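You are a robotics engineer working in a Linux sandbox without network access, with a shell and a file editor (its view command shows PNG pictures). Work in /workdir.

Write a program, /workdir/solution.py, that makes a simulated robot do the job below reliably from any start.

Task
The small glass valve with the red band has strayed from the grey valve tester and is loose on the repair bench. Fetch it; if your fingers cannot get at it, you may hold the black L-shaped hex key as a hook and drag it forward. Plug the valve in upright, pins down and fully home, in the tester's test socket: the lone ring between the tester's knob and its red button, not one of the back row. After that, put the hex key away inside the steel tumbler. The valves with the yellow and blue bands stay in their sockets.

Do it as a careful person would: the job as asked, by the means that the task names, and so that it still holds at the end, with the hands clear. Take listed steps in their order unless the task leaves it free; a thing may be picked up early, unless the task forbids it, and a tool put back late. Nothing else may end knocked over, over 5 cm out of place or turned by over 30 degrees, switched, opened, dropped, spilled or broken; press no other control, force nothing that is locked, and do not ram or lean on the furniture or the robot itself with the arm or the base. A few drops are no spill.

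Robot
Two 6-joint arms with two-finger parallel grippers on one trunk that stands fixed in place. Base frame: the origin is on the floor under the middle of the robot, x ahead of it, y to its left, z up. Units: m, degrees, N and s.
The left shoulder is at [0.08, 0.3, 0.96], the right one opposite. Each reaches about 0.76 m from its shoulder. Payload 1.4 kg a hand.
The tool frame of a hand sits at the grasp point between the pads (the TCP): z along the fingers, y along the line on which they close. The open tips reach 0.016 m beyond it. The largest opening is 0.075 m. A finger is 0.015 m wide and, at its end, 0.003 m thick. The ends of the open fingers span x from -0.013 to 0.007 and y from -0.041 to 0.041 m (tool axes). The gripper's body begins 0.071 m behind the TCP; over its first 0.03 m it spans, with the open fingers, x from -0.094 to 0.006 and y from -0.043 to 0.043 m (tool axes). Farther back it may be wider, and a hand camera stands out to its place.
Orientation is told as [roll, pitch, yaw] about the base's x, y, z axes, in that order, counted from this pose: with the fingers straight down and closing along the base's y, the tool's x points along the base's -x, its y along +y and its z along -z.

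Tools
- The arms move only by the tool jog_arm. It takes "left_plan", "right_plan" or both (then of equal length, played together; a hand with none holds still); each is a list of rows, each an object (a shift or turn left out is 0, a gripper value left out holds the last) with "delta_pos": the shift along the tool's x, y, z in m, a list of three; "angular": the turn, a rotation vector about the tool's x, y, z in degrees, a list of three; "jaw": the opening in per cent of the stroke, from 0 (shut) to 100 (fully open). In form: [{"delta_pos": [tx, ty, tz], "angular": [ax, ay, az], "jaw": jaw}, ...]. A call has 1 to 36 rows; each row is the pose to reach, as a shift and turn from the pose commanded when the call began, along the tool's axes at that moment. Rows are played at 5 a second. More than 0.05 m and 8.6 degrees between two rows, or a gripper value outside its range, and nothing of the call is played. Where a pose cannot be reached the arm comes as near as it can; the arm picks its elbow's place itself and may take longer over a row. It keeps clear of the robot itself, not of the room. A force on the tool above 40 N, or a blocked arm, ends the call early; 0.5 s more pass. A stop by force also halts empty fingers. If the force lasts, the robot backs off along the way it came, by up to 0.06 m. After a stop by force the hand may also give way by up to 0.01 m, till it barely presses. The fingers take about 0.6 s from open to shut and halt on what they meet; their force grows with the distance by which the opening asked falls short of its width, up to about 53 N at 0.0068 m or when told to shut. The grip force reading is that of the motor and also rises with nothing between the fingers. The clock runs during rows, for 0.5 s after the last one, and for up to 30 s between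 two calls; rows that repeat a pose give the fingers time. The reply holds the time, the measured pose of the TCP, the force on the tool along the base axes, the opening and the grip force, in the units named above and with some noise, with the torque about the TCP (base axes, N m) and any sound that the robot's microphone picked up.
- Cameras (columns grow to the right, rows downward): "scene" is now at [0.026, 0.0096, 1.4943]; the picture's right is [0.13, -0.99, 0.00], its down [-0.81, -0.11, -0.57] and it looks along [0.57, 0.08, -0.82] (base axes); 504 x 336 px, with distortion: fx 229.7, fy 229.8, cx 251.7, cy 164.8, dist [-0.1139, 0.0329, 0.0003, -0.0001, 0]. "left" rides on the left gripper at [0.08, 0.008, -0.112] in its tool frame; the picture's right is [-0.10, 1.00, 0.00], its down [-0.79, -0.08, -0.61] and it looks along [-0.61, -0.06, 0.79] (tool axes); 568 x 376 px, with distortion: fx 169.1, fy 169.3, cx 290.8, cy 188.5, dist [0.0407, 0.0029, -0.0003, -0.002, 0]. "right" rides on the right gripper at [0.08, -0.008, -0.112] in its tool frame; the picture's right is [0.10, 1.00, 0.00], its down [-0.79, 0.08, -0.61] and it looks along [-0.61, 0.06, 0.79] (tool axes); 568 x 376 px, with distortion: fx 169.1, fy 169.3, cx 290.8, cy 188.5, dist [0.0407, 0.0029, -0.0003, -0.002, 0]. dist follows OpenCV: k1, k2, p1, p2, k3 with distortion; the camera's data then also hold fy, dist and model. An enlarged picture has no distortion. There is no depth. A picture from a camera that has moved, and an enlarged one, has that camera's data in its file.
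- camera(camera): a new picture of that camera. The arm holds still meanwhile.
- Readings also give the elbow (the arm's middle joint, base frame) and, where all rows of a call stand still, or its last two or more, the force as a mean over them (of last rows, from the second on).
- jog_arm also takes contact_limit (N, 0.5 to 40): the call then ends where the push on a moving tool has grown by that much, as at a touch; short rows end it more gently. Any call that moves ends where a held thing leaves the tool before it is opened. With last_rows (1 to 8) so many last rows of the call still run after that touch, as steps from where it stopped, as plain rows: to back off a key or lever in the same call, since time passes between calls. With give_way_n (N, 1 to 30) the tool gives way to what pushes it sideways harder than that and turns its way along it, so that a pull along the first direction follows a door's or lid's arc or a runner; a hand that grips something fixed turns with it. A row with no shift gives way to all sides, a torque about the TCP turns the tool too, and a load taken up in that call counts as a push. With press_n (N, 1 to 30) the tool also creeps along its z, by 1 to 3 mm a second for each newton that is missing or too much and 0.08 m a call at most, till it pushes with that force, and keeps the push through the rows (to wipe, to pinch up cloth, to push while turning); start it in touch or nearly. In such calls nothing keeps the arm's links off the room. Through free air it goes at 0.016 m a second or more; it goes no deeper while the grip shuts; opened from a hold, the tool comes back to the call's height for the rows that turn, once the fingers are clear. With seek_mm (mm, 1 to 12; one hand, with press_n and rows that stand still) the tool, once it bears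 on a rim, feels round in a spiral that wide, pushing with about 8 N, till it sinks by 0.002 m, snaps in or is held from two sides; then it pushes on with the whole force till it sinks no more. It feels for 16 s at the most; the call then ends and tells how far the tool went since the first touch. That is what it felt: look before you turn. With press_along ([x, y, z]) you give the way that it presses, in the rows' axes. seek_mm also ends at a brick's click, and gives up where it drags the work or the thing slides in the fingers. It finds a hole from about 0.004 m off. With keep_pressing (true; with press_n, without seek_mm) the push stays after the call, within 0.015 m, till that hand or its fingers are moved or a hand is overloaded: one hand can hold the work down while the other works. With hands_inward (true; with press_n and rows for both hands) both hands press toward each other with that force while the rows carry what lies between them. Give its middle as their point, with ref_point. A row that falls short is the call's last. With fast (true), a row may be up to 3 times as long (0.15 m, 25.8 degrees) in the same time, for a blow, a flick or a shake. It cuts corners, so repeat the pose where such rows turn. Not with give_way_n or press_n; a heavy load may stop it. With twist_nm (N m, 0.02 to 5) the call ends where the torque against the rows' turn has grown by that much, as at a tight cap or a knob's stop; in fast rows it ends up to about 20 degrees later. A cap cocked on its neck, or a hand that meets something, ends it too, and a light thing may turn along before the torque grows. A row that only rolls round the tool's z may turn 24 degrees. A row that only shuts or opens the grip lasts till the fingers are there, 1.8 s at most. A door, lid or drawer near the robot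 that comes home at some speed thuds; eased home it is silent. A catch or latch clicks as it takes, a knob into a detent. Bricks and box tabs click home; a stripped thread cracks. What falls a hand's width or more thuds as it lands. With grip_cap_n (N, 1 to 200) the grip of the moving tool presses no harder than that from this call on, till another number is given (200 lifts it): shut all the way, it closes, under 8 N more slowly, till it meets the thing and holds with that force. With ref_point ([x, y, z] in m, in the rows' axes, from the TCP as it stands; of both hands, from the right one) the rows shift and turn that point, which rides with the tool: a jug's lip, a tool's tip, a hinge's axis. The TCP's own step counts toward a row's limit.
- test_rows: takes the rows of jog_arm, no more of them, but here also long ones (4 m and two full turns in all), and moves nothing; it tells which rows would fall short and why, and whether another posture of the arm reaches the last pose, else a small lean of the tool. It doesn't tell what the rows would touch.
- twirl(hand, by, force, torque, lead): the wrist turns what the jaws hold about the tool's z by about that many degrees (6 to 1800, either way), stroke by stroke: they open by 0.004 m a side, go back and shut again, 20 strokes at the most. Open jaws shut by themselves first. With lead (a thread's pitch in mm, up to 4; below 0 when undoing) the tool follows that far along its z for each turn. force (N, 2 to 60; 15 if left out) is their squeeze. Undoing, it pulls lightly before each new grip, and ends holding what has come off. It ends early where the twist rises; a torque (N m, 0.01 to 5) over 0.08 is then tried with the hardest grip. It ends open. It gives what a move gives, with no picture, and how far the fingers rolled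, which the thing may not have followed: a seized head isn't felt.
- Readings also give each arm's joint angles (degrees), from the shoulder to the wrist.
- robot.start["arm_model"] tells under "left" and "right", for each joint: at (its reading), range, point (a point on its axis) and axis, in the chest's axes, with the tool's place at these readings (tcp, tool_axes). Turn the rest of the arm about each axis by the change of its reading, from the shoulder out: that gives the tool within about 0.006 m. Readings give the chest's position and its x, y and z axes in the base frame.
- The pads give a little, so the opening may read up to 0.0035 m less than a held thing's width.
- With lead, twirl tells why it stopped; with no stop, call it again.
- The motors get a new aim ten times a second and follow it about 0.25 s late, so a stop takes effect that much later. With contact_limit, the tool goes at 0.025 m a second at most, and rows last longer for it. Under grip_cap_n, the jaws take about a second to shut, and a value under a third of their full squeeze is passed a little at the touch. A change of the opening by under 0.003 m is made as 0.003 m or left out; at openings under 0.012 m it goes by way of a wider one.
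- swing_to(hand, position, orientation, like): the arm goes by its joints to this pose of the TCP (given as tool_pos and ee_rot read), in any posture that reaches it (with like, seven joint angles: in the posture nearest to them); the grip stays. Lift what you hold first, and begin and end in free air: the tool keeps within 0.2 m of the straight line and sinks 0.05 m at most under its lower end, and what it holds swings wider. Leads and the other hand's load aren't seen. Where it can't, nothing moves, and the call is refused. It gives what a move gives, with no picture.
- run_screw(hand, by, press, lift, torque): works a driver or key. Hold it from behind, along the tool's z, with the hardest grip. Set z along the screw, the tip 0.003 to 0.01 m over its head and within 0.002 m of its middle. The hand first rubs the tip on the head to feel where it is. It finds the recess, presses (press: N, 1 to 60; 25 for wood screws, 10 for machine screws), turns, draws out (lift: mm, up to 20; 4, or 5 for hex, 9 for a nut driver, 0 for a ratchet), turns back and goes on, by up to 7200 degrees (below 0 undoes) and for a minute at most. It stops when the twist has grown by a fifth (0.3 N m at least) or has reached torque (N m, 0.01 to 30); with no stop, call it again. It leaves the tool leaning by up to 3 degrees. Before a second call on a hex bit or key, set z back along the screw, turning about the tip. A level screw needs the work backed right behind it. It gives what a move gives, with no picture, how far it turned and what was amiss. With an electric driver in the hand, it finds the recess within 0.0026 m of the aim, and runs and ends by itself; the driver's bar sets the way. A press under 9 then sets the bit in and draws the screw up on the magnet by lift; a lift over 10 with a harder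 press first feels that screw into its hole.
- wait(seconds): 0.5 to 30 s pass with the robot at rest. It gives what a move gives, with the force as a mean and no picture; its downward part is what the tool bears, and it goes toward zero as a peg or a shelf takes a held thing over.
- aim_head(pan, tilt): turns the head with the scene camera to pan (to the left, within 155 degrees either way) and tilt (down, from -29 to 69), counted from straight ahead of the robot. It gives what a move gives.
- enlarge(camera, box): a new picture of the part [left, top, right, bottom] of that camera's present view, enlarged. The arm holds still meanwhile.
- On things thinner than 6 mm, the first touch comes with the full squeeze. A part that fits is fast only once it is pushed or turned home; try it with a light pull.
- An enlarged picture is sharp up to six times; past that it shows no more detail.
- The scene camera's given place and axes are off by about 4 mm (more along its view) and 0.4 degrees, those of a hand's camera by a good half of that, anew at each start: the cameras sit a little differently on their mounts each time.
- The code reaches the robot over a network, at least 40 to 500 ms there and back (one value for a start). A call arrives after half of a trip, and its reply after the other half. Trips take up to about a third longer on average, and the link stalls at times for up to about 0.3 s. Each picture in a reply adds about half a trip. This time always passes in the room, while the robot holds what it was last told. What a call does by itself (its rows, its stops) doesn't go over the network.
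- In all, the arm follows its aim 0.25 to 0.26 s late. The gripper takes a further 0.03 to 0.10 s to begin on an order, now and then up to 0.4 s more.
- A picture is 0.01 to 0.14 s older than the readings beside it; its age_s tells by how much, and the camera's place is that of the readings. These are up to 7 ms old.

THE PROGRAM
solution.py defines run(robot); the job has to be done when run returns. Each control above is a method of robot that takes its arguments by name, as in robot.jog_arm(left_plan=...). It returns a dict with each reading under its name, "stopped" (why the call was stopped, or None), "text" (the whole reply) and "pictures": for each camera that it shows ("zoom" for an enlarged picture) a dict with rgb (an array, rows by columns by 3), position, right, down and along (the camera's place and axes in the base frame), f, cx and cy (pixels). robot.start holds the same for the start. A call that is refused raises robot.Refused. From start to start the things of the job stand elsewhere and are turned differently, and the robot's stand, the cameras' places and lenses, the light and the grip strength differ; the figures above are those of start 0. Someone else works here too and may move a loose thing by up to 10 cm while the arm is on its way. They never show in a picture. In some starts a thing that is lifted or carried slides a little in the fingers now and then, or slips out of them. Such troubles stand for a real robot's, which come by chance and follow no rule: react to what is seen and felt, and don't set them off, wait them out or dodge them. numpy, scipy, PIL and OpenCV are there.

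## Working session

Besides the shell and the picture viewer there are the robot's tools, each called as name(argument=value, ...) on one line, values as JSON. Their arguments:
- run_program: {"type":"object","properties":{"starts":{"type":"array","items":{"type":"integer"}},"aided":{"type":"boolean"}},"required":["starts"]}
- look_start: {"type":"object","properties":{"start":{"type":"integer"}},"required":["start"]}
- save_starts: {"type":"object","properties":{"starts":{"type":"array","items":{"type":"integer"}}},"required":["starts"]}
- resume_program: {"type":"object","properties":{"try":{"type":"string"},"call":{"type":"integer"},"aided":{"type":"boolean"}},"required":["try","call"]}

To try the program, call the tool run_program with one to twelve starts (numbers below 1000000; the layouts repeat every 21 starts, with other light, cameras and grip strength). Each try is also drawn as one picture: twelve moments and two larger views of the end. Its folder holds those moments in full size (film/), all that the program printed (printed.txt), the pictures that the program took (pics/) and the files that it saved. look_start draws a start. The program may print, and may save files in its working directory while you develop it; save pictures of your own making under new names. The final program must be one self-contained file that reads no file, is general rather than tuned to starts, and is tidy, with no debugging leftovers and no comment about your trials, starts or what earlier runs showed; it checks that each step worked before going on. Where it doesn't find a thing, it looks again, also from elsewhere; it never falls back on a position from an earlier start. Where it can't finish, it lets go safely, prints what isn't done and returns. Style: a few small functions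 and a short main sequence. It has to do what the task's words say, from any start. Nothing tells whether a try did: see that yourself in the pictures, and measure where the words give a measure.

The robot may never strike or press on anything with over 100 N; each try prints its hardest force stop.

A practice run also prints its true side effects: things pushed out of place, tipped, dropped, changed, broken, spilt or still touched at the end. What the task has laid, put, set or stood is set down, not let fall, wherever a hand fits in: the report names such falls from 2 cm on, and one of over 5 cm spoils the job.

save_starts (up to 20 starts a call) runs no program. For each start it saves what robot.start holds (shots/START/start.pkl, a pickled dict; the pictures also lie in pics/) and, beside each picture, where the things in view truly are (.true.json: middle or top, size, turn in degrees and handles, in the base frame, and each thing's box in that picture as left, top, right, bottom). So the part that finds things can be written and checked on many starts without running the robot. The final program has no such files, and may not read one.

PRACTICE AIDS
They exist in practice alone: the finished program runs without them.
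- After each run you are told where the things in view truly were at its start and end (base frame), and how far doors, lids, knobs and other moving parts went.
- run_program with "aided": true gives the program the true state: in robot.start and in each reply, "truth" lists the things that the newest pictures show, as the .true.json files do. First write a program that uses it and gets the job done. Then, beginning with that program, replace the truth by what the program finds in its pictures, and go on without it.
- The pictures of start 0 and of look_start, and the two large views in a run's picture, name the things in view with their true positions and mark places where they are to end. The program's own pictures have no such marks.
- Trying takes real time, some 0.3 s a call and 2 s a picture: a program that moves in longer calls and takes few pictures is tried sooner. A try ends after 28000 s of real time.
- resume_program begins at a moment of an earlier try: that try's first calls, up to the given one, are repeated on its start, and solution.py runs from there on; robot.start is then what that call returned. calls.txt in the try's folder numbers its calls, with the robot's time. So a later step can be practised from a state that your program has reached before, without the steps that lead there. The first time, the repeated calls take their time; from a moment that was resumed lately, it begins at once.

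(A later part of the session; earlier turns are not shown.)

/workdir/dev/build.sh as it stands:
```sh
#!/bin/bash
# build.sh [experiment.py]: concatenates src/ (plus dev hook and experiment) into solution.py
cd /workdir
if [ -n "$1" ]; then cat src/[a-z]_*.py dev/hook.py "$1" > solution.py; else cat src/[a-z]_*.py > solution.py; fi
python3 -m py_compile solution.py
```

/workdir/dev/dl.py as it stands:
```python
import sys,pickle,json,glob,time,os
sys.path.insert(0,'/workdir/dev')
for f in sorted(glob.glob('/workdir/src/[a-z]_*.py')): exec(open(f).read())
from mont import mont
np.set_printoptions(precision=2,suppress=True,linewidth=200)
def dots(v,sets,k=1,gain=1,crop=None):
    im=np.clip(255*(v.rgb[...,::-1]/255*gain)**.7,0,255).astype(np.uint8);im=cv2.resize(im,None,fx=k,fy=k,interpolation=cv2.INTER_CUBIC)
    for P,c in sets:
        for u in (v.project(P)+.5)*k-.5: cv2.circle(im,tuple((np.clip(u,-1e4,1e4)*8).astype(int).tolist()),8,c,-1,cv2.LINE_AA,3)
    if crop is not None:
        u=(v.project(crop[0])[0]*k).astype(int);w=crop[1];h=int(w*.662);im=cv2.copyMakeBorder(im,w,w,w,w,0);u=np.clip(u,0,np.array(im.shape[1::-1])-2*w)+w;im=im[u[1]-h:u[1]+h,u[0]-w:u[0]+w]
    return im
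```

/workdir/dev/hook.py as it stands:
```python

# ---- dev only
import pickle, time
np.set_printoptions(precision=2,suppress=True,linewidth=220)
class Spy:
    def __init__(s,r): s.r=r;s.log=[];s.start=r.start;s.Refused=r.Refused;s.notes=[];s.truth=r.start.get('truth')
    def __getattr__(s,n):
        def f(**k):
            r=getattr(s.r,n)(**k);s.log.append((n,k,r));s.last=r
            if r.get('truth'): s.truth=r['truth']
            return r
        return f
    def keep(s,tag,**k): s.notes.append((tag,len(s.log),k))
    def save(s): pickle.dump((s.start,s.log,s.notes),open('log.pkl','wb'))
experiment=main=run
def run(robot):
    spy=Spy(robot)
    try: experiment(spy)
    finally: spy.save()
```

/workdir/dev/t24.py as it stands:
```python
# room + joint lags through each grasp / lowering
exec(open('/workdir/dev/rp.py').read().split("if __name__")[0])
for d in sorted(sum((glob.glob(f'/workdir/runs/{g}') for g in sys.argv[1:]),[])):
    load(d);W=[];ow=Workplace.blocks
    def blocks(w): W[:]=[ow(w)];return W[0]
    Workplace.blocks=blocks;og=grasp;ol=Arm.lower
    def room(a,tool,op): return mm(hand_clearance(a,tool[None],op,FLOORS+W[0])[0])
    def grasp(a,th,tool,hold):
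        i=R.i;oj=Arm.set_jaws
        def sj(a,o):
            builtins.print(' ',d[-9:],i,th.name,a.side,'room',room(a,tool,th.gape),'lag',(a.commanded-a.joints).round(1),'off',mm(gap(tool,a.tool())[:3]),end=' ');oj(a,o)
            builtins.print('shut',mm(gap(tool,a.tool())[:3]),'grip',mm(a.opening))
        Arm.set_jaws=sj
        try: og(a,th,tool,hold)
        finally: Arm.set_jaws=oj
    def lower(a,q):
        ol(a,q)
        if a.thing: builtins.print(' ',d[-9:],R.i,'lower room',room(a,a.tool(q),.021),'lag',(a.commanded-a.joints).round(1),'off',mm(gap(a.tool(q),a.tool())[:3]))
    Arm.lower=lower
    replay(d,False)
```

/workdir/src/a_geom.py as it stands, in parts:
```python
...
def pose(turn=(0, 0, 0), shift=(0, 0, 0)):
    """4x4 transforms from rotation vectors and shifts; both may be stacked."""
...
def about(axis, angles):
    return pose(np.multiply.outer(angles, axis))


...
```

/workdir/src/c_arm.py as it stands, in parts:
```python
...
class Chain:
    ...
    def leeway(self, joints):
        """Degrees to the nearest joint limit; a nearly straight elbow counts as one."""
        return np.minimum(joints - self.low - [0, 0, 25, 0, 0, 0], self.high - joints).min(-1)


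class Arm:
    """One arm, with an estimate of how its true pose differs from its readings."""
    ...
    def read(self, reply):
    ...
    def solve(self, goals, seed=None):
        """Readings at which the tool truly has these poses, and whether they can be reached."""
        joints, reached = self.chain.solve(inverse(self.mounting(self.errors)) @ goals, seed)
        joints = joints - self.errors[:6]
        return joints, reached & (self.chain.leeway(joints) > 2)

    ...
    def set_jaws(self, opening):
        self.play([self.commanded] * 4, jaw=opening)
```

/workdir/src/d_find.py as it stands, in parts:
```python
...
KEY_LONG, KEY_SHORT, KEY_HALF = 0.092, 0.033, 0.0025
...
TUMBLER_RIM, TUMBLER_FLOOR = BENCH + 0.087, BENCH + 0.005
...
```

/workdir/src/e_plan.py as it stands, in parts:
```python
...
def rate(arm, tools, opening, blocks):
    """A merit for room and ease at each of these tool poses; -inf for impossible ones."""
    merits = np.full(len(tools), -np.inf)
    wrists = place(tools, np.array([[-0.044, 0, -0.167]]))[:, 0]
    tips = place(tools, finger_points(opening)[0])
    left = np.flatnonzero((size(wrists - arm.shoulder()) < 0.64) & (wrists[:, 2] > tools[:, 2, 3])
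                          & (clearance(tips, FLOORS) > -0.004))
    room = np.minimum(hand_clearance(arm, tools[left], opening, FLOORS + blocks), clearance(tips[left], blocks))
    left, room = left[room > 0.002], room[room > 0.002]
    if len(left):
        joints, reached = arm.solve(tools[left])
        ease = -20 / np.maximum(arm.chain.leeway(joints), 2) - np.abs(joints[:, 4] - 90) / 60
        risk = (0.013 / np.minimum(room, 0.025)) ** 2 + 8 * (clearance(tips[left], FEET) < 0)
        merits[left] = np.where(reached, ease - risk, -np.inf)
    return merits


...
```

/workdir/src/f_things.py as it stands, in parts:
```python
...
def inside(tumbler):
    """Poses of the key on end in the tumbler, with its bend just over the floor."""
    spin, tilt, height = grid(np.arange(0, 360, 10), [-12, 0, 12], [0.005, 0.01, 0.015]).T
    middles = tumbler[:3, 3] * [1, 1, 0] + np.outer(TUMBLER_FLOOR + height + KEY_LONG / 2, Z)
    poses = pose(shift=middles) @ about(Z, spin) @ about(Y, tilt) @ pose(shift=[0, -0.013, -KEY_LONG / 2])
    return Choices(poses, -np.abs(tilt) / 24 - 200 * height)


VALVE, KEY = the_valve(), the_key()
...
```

run_program(starts=[31,34,22,35,38,39], aided=true)

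```text
start 31: the program ran to its end; ended at 297 s after 162 calls; force stops 0; side effects: none; picture: runs/028_start31/film.png
truly, at the start (base frame, m): banded valve middle [0.7, 0.27, 0.853], turned 0.0 degrees; valve tester test socket middle [0.626, 0.01, 0.892], turned -90.0 degrees; hex key middle [0.567, 0.299, 0.822], turned 84.0 degrees; steel tumbler middle [0.515, -0.291, 0.864], turned 75.0 degrees; pickup winder crank middle [0.548, -0.42, 0.895], turned to 0.0 degrees (shut 0.0, open 360.0); turns counter reset button middle [0.608, -0.39, 0.944], slid to -0.0 (shut 0.0, open 0.003); valve tester power switch middle [0.626, -0.19, 0.896], turned to -7.0 degrees (shut -7.0, open 7.0); shorts test button middle [0.621, -0.135, 0.894], slid to -0.0 (shut 0.0, open 0.003); heater voltage knob middle [0.626, 0.105, 0.899], turned to 0.0 degrees (shut 0.0, open 120.0); emission test button middle [0.621, -0.08, 0.894], slid to -0.0 (shut 0.0, open 0.003); small parts drawer middle [0.636, 0.45, 0.716], slid to 0.0 (shut 0.0, open 0.3); solder reel middle [0.766, 0.37, 0.834], turned 0.0 degrees; crimping lever middle [0.599, -0.6, 1.007], turned to -50.0 degrees (shut -50.0, open 3.0); string drawer middle [0.636, -0.05, 0.716], slid to 0.0 (shut 0.0, open 0.3); soldering iron middle [0.781, 0.48, 0.863], turned -90.0 degrees; soldering iron stand middle [0.756, 0.48, 0.846], turned -90.0 degrees
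truly, at the end (base frame, m): banded valve middle [0.626, 0.01, 0.918], turned -30.0 degrees; valve tester test socket middle [0.626, 0.01, 0.892], turned -90.0 degrees; hex key middle [0.518, -0.298, 0.87], turned 124.0 degrees; steel tumbler middle [0.514, -0.291, 0.864], turned 75.0 degrees; crimping lever middle [0.599, -0.6, 1.007], turned to -50.0 degrees (shut -50.0, open 3.0); pickup winder crank middle [0.548, -0.42, 0.895], turned to 0.0 degrees (shut 0.0, open 360.0)
truly, parts that move: pickup winder crank turns from 0 (shut) to 360 (open) degrees: 0 at the start, 0 to 0 on the way, 0 at the end; turns counter reset button slides from 0 (shut) to 3 (open) mm: -0 at the start, -0 to -0 on the way, -0 at the end; valve tester power switch turns from -7 (shut) to 7 (open) degrees: -7 at the start, -7 to -7 on the way, -7 at the end; shorts test button slides from 0 (shut) to 3 (open) mm: -0 at the start, -0 to -0 on the way, -0 at the end; heater voltage knob turns from 0 (shut) to 120 (open) degrees: 0 at the start, 0 to 0 on the way, 0 at the end; emission test button slides from 0 (shut) to 3 (open) mm: -0 at the start, -0 to -0 on the way, -0 at the end; small parts drawer slides from 0 (shut) to 300 (open) mm: 0 at the start, 0 to 0 on the way, 0 at the end; crimping lever turns from -50 (shut) to 3 (open) degrees: -50 at the start, -50 to -50 on the way, -50 at the end
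A try went wrong: the left arm does not reach.

start 34: the program ran to its end; ended at 215 s after 117 calls; force stops 0; side effects: none; picture: runs/028_start34/film.png
truly, at the start (base frame, m): banded valve middle [0.7, 0.22, 0.853], turned 0.0 degrees; valve tester test socket middle [0.626, -0.04, 0.892], turned -90.0 degrees; hex key middle [0.519, 0.067, 0.822], turned -64.0 degrees; steel tumbler middle [0.514, -0.151, 0.864], turned 69.0 degrees; pickup winder crank middle [0.548, -0.47, 0.895], turned to 0.0 degrees (shut 0.0, open 360.0); valve tester power switch middle [0.626, -0.24, 0.896], turned to -7.0 degrees (shut -7.0, open 7.0); shorts test button middle [0.621, -0.185, 0.894], slid to -0.0 (shut 0.0, open 0.003); turns counter reset button middle [0.608, -0.44, 0.944], slid to -0.0 (shut 0.0, open 0.003); emission test button middle [0.621, -0.13, 0.894], slid to -0.0 (shut 0.0, open 0.003); small parts drawer middle [0.636, 0.4, 0.716], slid to 0.0 (shut 0.0, open 0.3); heater voltage knob middle [0.626, 0.055, 0.899], turned to 0.0 degrees (shut 0.0, open 120.0); string drawer middle [0.636, -0.1, 0.716], slid to 0.0 (shut 0.0, open 0.3); soldering iron middle [0.781, 0.43, 0.863], turned -90.0 degrees; solder reel middle [0.766, 0.32, 0.834], turned 0.0 degrees; soldering iron stand middle [0.756, 0.43, 0.846], turned -90.0 degrees; iron cord middle [0.667, 0.572, 0.826]
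truly, at the end (base frame, m): banded valve middle [0.626, -0.04, 0.918], turned -23.0 degrees; valve tester test socket middle [0.626, -0.04, 0.892], turned -90.0 degrees; hex key middle [0.505, -0.158, 0.868], turned 105.0 degrees; steel tumbler middle [0.504, -0.149, 0.864], turned 65.0 degrees; pickup winder crank middle [0.548, -0.47, 0.895], turned to 0.0 degrees (shut 0.0, open 360.0); crimping lever middle [0.599, -0.65, 1.007], turned to -50.0 degrees (shut -50.0, open 3.0); turns counter reset button middle [0.608, -0.44, 0.944], slid to -0.0 (shut 0.0, open 0.003); waxing sponge middle [0.536, -0.77, 0.836]
truly, parts that move: pickup winder crank turns from 0 (shut) to 360 (open) degrees: 0 at the start, 0 to 0 on the way, 0 at the end; valve tester power switch turns from -7 (shut) to 7 (open) degrees: -7 at the start, -7 to -7 on the way, -7 at the end; shorts test button slides from 0 (shut) to 3 (open) mm: -0 at the start, -0 to -0 on the way, -0 at the end; turns counter reset button slides from 0 (shut) to 3 (open) mm: -0 at the start, -0 to -0 on the way, -0 at the end; emission test button slides from 0 (shut) to 3 (open) mm: -0 at the start, -0 to -0 on the way, -0 at the end; small parts drawer slides from 0 (shut) to 300 (open) mm: 0 at the start, 0 to 0 on the way, 0 at the end; heater voltage knob turns from 0 (shut) to 120 (open) degrees: 0 at the start, 0 to 0 on the way, 0 at the end; string drawer slides from 0 (shut) to 300 (open) mm: 0 at the start, 0 to 0 on the way, 0 at the end

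start 22: the program ran to its end; ended at 254 s after 114 calls; force stops 0; side effects: none; picture: runs/028_start22/film.png
truly, at the start (base frame, m): banded valve middle [0.7, 0.32, 0.853], turned 0.0 degrees; valve tester test socket middle [0.626, 0.06, 0.892], turned -90.0 degrees; hex key middle [0.53, 0.216, 0.822], turned 105.0 degrees; steel tumbler middle [0.527, -0.068, 0.864], turned -15.0 degrees; heater voltage knob middle [0.626, 0.155, 0.899], turned to 0.0 degrees (shut 0.0, open 120.0); valve tester power switch middle [0.626, -0.14, 0.896], turned to -7.0 degrees (shut -7.0, open 7.0); shorts test button middle [0.621, -0.085, 0.894], slid to -0.0 (shut 0.0, open 0.003); crimping lever middle [0.599, -0.55, 1.007], turned to -50.0 degrees (shut -50.0, open 3.0); emission test button middle [0.621, -0.03, 0.894], slid to -0.0 (shut 0.0, open 0.003); small parts drawer middle [0.636, 0.5, 0.716], slid to 0.0 (shut 0.0, open 0.3); banded valve middle [0.741, 0.13, 0.918], turned -90.0 degrees; waxing sponge middle [0.536, -0.67, 0.836]; banded valve middle [0.741, 0.08, 0.918], turned -90.0 degrees; soldering iron middle [0.781, 0.53, 0.863], turned -90.0 degrees; string drawer middle [0.636, 0.0, 0.716], slid to 0.0 (shut 0.0, open 0.3); soldering iron stand middle [0.756, 0.53, 0.846], turned -90.0 degrees
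truly, at the end (base frame, m): banded valve middle [0.626, 0.06, 0.918], turned -31.0 degrees; hex key middle [0.534, -0.071, 0.868], turned 152.0 degrees; steel tumbler middle [0.526, -0.068, 0.864], turned -14.0 degrees; crimping lever middle [0.599, -0.55, 1.007], turned to -50.0 degrees (shut -50.0, open 3.0); pickup winder crank middle [0.548, -0.37, 0.895], turned to 0.0 degrees (shut 0.0, open 360.0); turns counter reset button middle [0.608, -0.34, 0.944], slid to -0.0 (shut 0.0, open 0.003); waxing sponge middle [0.536, -0.67, 0.836]
truly, parts that move: heater voltage knob turns from 0 (shut) to 120 (open) degrees: 0 at the start, 0 to 0 on the way, 0 at the end; valve tester power switch turns from -7 (shut) to 7 (open) degrees: -7 at the start, -7 to -7 on the way, -7 at the end; shorts test button slides from 0 (shut) to 3 (open) mm: -0 at the start, -0 to -0 on the way, -0 at the end; crimping lever turns from -50 (shut) to 3 (open) degrees: -50 at the start, -50 to -50 on the way, -50 at the end; emission test button slides from 0 (shut) to 3 (open) mm: -0 at the start, -0 to -0 on the way, -0 at the end; small parts drawer slides from 0 (shut) to 300 (open) mm: 0 at the start, 0 to 0 on the way, 0 at the end; string drawer slides from 0 (shut) to 300 (open) mm: 0 at the start, 0 to 0 on the way, 0 at the end; pickup winder crank turns from 0 (shut) to 360 (open) degrees: 0 at the start, 0 to 0 on the way, 0 at the end

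start 35: the program ran to its end; ended at 179 s after 89 calls; force stops 0; side effects: none; picture: runs/028_start35/film.png
truly, at the start (base frame, m): banded valve middle [0.7, 0.32, 0.853], turned 0.0 degrees; valve tester test socket middle [0.626, 0.06, 0.892], turned -90.0 degrees; steel tumbler middle [0.53, -0.083, 0.864], turned -124.0 degrees; heater voltage knob middle [0.626, 0.155, 0.899], turned to 0.0 degrees (shut 0.0, open 120.0); valve tester power switch middle [0.626, -0.14, 0.896], turned to -7.0 degrees (shut -7.0, open 7.0); shorts test button middle [0.621, -0.085, 0.894], slid to -0.0 (shut 0.0, open 0.003); pickup bobbin middle [0.716, -0.34, 0.895], turned to 0.0 degrees (shut 0.0, open 360.0); crimping lever middle [0.599, -0.55, 1.007], turned to -50.0 degrees (shut -50.0, open 3.0); emission test button middle [0.621, -0.03, 0.894], slid to -0.0 (shut 0.0, open 0.003); small parts drawer middle [0.636, 0.5, 0.716], slid to 0.0 (shut 0.0, open 0.3); banded valve middle [0.741, 0.13, 0.918], turned -90.0 degrees; solder reel middle [0.766, 0.42, 0.834], turned 0.0 degrees; waxing sponge middle [0.536, -0.67, 0.836]; banded valve middle [0.741, 0.08, 0.918], turned -90.0 degrees; string drawer middle [0.636, 0.0, 0.716], slid to 0.0 (shut 0.0, open 0.3); soldering iron middle [0.781, 0.53, 0.863], turned -90.0 degrees
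truly, at the end (base frame, m): banded valve middle [0.626, 0.06, 0.918], turned -25.0 degrees; hex key middle [0.537, -0.086, 0.869], turned 153.0 degrees; steel tumbler middle [0.53, -0.083, 0.864], turned -124.0 degrees; crimping lever middle [0.599, -0.55, 1.007], turned to -50.0 degrees (shut -50.0, open 3.0); pickup winder crank middle [0.548, -0.37, 0.895], turned to 0.0 degrees (shut 0.0, open 360.0); turns counter reset button middle [0.608, -0.34, 0.944], slid to -0.0 (shut 0.0, open 0.003); waxing sponge middle [0.536, -0.67, 0.836]
truly, parts that move: heater voltage knob turns from 0 (shut) to 120 (open) degrees: 0 at the start, 0 to 0 on the way, 0 at the end; valve tester power switch turns from -7 (shut) to 7 (open) degrees: -7 at the start, -7 to -7 on the way, -7 at the end; shorts test button slides from 0 (shut) to 3 (open) mm: -0 at the start, -0 to -0 on the way, -0 at the end; pickup bobbin turns from 0 (shut) to 360 (open) degrees: 0 at the start, 0 to 0 on the way, 0 at the end; crimping lever turns from -50 (shut) to 3 (open) degrees: -50 at the start, -50 to -50 on the way, -50 at the end; emission test button slides from 0 (shut) to 3 (open) mm: -0 at the start, -0 to -0 on the way, -0 at the end; small parts drawer slides from 0 (shut) to 300 (open) mm: 0 at the start, 0 to 0 on the way, 0 at the end; string drawer slides from 0 (shut) to 300 (open) mm: 0 at the start, 0 to 0 on the way, 0 at the end

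start 38: the program ran to its end; ended at 284 s after 127 calls; force stops 0; side effects: none; picture: runs/028_start38/film.png
truly, at the start (base frame, m): banded valve middle [0.7, 0.27, 0.853], turned 0.0 degrees; valve tester test socket middle [0.626, 0.01, 0.892], turned -90.0 degrees; hex key middle [0.516, 0.303, 0.822], turned -25.0 degrees; steel tumbler middle [0.526, -0.132, 0.864], turned -33.0 degrees; pickup winder crank middle [0.548, -0.42, 0.895], turned to 0.0 degrees (shut 0.0, open 360.0); turns counter reset button middle [0.608, -0.39, 0.944], slid to -0.0 (shut 0.0, open 0.003); valve tester power switch middle [0.626, -0.19, 0.896], turned to -7.0 degrees (shut -7.0, open 7.0); shorts test button middle [0.621, -0.135, 0.894], slid to -0.0 (shut 0.0, open 0.003); heater voltage knob middle [0.626, 0.105, 0.899], turned to 0.0 degrees (shut 0.0, open 120.0); emission test button middle [0.621, -0.08, 0.894], slid to -0.0 (shut 0.0, open 0.003); small parts drawer middle [0.636, 0.45, 0.716], slid to 0.0 (shut 0.0, open 0.3); solder reel middle [0.766, 0.37, 0.834], turned 0.0 degrees; crimping lever middle [0.599, -0.6, 1.007], turned to -50.0 degrees (shut -50.0, open 3.0); string drawer middle [0.636, -0.05, 0.716], slid to 0.0 (shut 0.0, open 0.3); soldering iron middle [0.781, 0.48, 0.863], turned -90.0 degrees; soldering iron stand middle [0.756, 0.48, 0.846], turned -90.0 degrees
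truly, at the end (base frame, m): banded valve middle [0.626, 0.01, 0.918], turned -24.0 degrees; hex key middle [0.532, -0.14, 0.868], turned 142.0 degrees; steel tumbler middle [0.525, -0.132, 0.864], turned -33.0 degrees; crimping lever middle [0.599, -0.6, 1.007], turned to -50.0 degrees (shut -50.0, open 3.0); pickup winder crank middle [0.548, -0.42, 0.895], turned to 0.0 degrees (shut 0.0, open 360.0); turns counter reset button middle [0.608, -0.39, 0.944], slid to -0.0 (shut 0.0, open 0.003); waxing sponge middle [0.536, -0.72, 0.836]
truly, parts that move: pickup winder crank turns from 0 (shut) to 360 (open) degrees: 0 at the start, 0 to 0 on the way, 0 at the end; turns counter reset button slides from 0 (shut) to 3 (open) mm: -0 at the start, -0 to -0 on the way, -0 at the end; valve tester power switch turns from -7 (shut) to 7 (open) degrees: -7 at the start, -7 to -7 on the way, -7 at the end; shorts test button slides from 0 (shut) to 3 (open) mm: -0 at the start, -0 to -0 on the way, -0 at the end; heater voltage knob turns from 0 (shut) to 120 (open) degrees: 0 at the start, 0 to 0 on the way, 0 at the end; emission test button slides from 0 (shut) to 3 (open) mm: -0 at the start, -0 to -0 on the way, -0 at the end; small parts drawer slides from 0 (shut) to 300 (open) mm: 0 at the start, 0 to 0 on the way, 0 at the end; crimping lever turns from -50 (shut) to 3 (open) degrees: -50 at the start, -50 to -50 on the way, -50 at the end

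start 39: the program ran to its end; ended at 195 s after 92 calls; force stops 0; side effects: none; picture: runs/028_start39/film.png
truly, at the start (base frame, m): banded valve middle [0.7, 0.32, 0.853], turned 0.0 degrees; valve tester test socket middle [0.626, 0.06, 0.892], turned -90.0 degrees; hex key middle [0.574, 0.285, 0.822], turned -85.0 degrees; steel tumbler middle [0.532, -0.184, 0.864], turned 77.0 degrees; heater voltage knob middle [0.626, 0.155, 0.899], turned to 0.0 degrees (shut 0.0, open 120.0); valve tester power switch middle [0.626, -0.14, 0.896], turned to -7.0 degrees (shut -7.0, open 7.0); shorts test button middle [0.621, -0.085, 0.894], slid to -0.0 (shut 0.0, open 0.003); pickup bobbin middle [0.716, -0.34, 0.895], turned to 0.0 degrees (shut 0.0, open 360.0); crimping lever middle [0.599, -0.55, 1.007], turned to -50.0 degrees (shut -50.0, open 3.0); emission test button middle [0.621, -0.03, 0.894], slid to -0.0 (shut 0.0, open 0.003); small parts drawer middle [0.636, 0.5, 0.716], slid to 0.0 (shut 0.0, open 0.3); banded valve middle [0.741, 0.13, 0.918], turned -90.0 degrees; waxing sponge middle [0.536, -0.67, 0.836]; banded valve middle [0.741, 0.08, 0.918], turned -90.0 degrees; string drawer middle [0.636, 0.0, 0.716], slid to 0.0 (shut 0.0, open 0.3); soldering iron middle [0.781, 0.53, 0.863], turned -90.0 degrees
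truly, at the end (base frame, m): banded valve middle [0.626, 0.06, 0.918], turned -31.0 degrees; hex key middle [0.534, -0.192, 0.867], turned 122.0 degrees; steel tumbler middle [0.532, -0.184, 0.864], turned 77.0 degrees; crimping lever middle [0.599, -0.55, 1.007], turned to -50.0 degrees (shut -50.0, open 3.0); waxing sponge middle [0.536, -0.67, 0.836]
truly, parts that move: heater voltage knob turns from 0 (shut) to 120 (open) degrees: 0 at the start, 0 to 0 on the way, 0 at the end; valve tester power switch turns from -7 (shut) to 7 (open) degrees: -7 at the start, -7 to -7 on the way, -7 at the end; shorts test button slides from 0 (shut) to 3 (open) mm: -0 at the start, -0 to -0 on the way, -0 at the end; pickup bobbin turns from 0 (shut) to 360 (open) degrees: 0 at the start, 0 to 0 on the way, 0 at the end; crimping lever turns from -50 (shut) to 3 (open) degrees: -50 at the start, -50 to -50 on the way, -50 at the end; emission test button slides from 0 (shut) to 3 (open) mm: -0 at the start, -0 to -0 on the way, -0 at the end; small parts drawer slides from 0 (shut) to 300 (open) mm: 0 at the start, 0 to 0 on the way, 0 at the end; string drawer slides from 0 (shut) to 300 (open) mm: 0 at the start, 0 to 0 on the way, 0 at the end
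```

```bash
cd /workdir && cat src/[a-z]_*.py > dev/sol028.py; python3 dev/rp.py '028_start31' 2>&1 | grep -v -E "^[0-9]+ (key|tum|body) " | cut -c1-130 | head -48;  python3 dev/rp.py '028_start34' 2>&1 | grep -v -E "^[0-9]+ (key|body) " | awk '$1>85' | cut -c1-130; python3 dev/t24.py '028*' | grep -E "key|lower" | cut -c1-150
```

```text
== 028_start31 162 calls
13 plan valve left hold 13 None
27 cal left None [-1.2  1.4 -1.4  5.  -1.1  0.3 -0.5 -0.4  0.1] [ 8. -9. -9.]
27 plan valve left hold 10 None
31 confirm valve [ 73.7 260.4 -37. ]
37 grip 20.0 [ 73.7 260.6 -37. ]
38   moved valve [ 79 259   7] yaw1 tilt4
38 grip 20.0 [ 78.8 260.9   8.8]
39   moved valve [-1  0 58] yaw-23 tilt0
40   moved valve [-2  1 29] yaw-23 tilt2
41 grip 19.6 [ 1.2  0.3 37. ]
45 measured [ 0.7 -0.2 31.4] [-0.9  0.1] exp [ 1.2  0.3 37. ] [ 0  0 31] yaw-20 tilt0
47 grip 19.6 [ 3.8 -1.3 33.4]
51 measured [ 1.1 -0.3 31.6] [ 0.4 -0.2] exp [ 3.8 -1.3 33.4] [ 0  0 32] yaw-20 tilt1
A try went wrong: the left arm does not reach.
51 grip 19.6 [ 1.1 -0.3 31.6]
52   moved valve [-24 130  94] yaw-20 tilt7
53   moved valve [-35 134  49] yaw-20 tilt1
54   moved valve [-36 135  36] yaw-19 tilt1
56 touch [ 2.6 -0.3 -5.5] tips 94.0
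62 band 0.66 [-32.5 133.6  33. ] [0. 0. 1.] [-33 134  33] yaw-19 tilt0
62 plan valve left hold 22 None
66 confirm valve [-32.5 133.6  33. ]
72 grip 20.0 [-32.7 133.3  33. ]
73   moved valve [-32 131  75] yaw-20 tilt4
73 grip 20.0 [-31.7 132.9  76.3]
74   moved valve [-2  2 58] yaw-31 tilt0
75   moved valve [-1  1 53] yaw-31 tilt0
76   moved valve [-1  0 42] yaw-31 tilt1
76 grip 20.0 [-1.2  0.6 44.7]
80 measured [ 0.7  0.7 42.2] [ 0.3 -0.6] exp [-1.2  0.6 44.7] [-1  0 42] yaw-31 tilt1
81 grip 20.0 [-1.4  0.8 43.4]
85 measured [-1.6  0.6 43.4] [ 0.7 -0.4] exp [-1.4  0.8 43.4] [-3  0 44] yaw-31 tilt1
86   moved valve [ 0 -1 49] yaw-31 tilt1
87   moved valve [-2  0 45] yaw-31 tilt1
88   moved valve [-3  0 31] yaw-32 tilt1
90 !  snap
90 touch [ 0.2  0.4 -9. ] tips 95.4
93 push 14 [ 0.6  0.4 -7.4]
100 measured [-0.2  0.2 29.5] [ 0.2 -0.3] exp [-0.  0. 28.] [ 0  0 28] yaw-30 tilt1
104 plan key left hold 160 [-72.7 181.6]
108 confirm key None
118 touch [0.5 0.3 0.7] tips 0.6
119   moved key [-56 285 -67] yaw87 tilt0
119 grip 4.1 [-60.4 287.7 -67.4]
120   moved key [-52 285 -44] yaw87 tilt3
120 grip 4.1 [-56.5 287.6 -41.1]
121   moved key [-100  148  -45] yaw59 tilt3
== 028_start34 117 calls
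89 confirm key [-110.5  247.2  -67.5]
94 touch [-0.8  0.2 -1. ] tips -1.1
95   moved key [-106  249  -60] yaw60 tilt29
95 grip 3.8 [-111.   247.5  -67.4]
96   moved key [-102  246  -36] yaw60 tilt26
96 grip 3.8 [-106.   244.   -42.3]
97   moved key [-117 -105  125] yaw-68 tilt90
98   moved key [-119 -108  114] yaw163 tilt89
98 grip 4.2 [-112.6 -113.6  119.6]
100 tum 0.79 [-112. -110.] [-112 -111  -26] yaw69 tilt0
101 tum 0.78 [-111. -111.] [-112 -111  -26] yaw69 tilt0
102   moved key [-120 -106   -6] yaw138 tilt79
102   moved tumbler [-120 -109  -26] yaw66 tilt0
105 tum 0.48 [-121. -109.] [-121 -109  -26] yaw66 tilt0
105 grip 3.8 [-113.3 -112.4   -5.1]
106   moved key [-121 -118  -22] yaw105 tilt67
  8_start22 66 key left room 6.6 lag [-0.1  1.9  0.2 -0.1  0.  -0.3] off [ 1.1 -1.1  2.9] shut [-0.9 -0.9  2.7] grip 4.7
  8_start22 87 key left room 8.0 lag [ 0.   1.6  0.1 -0.   0.   0.1] off [ 0.3  0.2 -0.1] shut [-2.6  0.7 -0. ] grip 4.4
  8_start22 100 lower room 6.7 lag [-0.1  0.7 -0.5  0.2 -0.1 -0.1] off [-1.9  0.2 -0.3]
  8_start31 112 key left room 10.4 lag [ 0.1  1.5  0.5 -0.4  0.2  0.2] off [0.5 0.3 0.7] shut [1.6 0.4 0.8] grip 4.1
  8_start31 134 key left room 8.0 lag [ 0.1  1.4  0.4 -0.5 -0.1 -0. ] off [-0.4  1.2 -1. ] shut [1.7 1.  0.3] grip 4.0
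  8_start31 148 lower room 3.1 lag [-0.   1.  -0.2 -0.2  0.  -0. ] off [-0.8  0.4  0.4]
  8_start34 67 key left room 10.4 lag [-0.   2.   0.   0.1  0.   0. ] off [ 0.9 -0.7  2.5] shut [-1.7 -1.8  2.5] grip 4.2
  8_start34 89 key left room 8.0 lag [-0.1  1.5  0.  -0.2 -0.3 -0.2] off [-0.8  0.2 -1. ] shut [ 0.1  0.9 -0.6] grip 3.8
  8_start34 103 lower room 6.4 lag [-0.1  0.8 -0.3  0.2 -0.2 -0. ] off [-0.6  0.2 -0.1]
  8_start35 63 key left room 8.0 lag [-0.   2.  -0.4  0.1 -0.1 -0.1] off [-0.7  0.2  0.7] shut [-2.8  0.4  0.8] grip 4.3
  8_start35 76 lower room 7.5 lag [-0.1  0.6 -0.5  0.1 -0.2 -0.1] off [-2.   0.4 -1.5]
  8_start38 80 key left room 10.4 lag [ 0.   1.9  0.5 -0.5 -0.1 -0.1] off [1.2 0.1 3.9] shut [1.7 0.4 3.8] grip 4.7
  8_start38 101 key left room 8.0 lag [-0.   1.5  0.  -0.2  0.  -0.1] off [-0.9 -0.4 -1.1] shut [-1.5 -0.5 -1. ] grip 4.5
  8_start38 115 lower room 6.7 lag [-0.1  0.8 -0.3  0.  -0.   0. ] off [-1.5  0.2 -2.1]
  8_start39 65 key left room 8.0 lag [ 0.   1.6  0.1 -0.1 -0.1  0.1] off [-0.6  0.5 -0.8] shut [-0.9 -0.2 -0.2] grip 4.2
  8_start39 79 lower room 7.2 lag [-0.1  0.8 -0.1 -0.1  0.1  0.1] off [-1.3 -0.5 -2.1]
```

```bash
cd /workdir && python3 - <<'E'
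p='src/f_things.py';s=open(p).read()
s=s.replace('''    middles = tumbler[:3, 3] * [1, 1, 0] + np.outer(TUMBLER_FLOOR + height + KEY_LONG / 2, Z)
    poses = pose(shift=middles) @ about(Z, spin) @ about(Y, tilt) @ pose(shift=[0, -0.013, -KEY_LONG / 2])
''','''    middles = tumbler[:3, 3] * [1, 1, 0] + np.outer(TUMBLER_FLOOR + height, Z)
    poses = pose(np.outer(spin, Z), middles) @ about(Y, tilt) @ pose(shift=-KEY_SHORT / 2 * Y)
''')
open(p,'w').write(s)
p='src/c_arm.py';s=open(p).read()
s=s.replace("return joints, reached & (self.chain.leeway(joints) > 2)","return joints, reached & (self.chain.leeway(joints) > 0)")
open(p,'w').write(s)
p='src/e_plan.py';s=open(p).read()
s=s.replace('''        ease = -20 / np.maximum(arm.chain.leeway(joints), 2) - np.abs(joints[:, 4] - 90) / 60
''','''        leeway = arm.chain.leeway(joints)
        ease = -20 / np.maximum(leeway, 3) - np.abs(joints[:, 4] - 90) / 60
''')
s=s.replace("np.where(reached, ease - risk, -np.inf)","np.where(reached & (leeway > 3), ease - risk, -np.inf)")
open(p,'w').write(s)
E
cat > dev/z1.py <<'E'
# practice only: lose the valve at some share of its way to the socket
_go=Arm.go;_done=[]
def _slip_go(arm,*st,pace=.04):
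    if arm.thing is VALVE and len(st)==3 and not _done:
        _done.append(1);f=[0,.3,.55,.8,1,.15][int(arm.robot.start['left_joint angles'][1]*10+arm.robot.start['pictures']['scene']['f']*10)%6];print('drop at',f)
        _go(arm,*([st[0]+f*(st[1]-st[0])] if f else [arm.commanded]))
        arm.set_jaws(.03);arm.set_jaws(0)
    _go(arm,*st,pace=pace)
Arm.go=_slip_go
def stow_key(work): pass
E
dev/build.sh dev/z1.py
```

```text
(no output)
```

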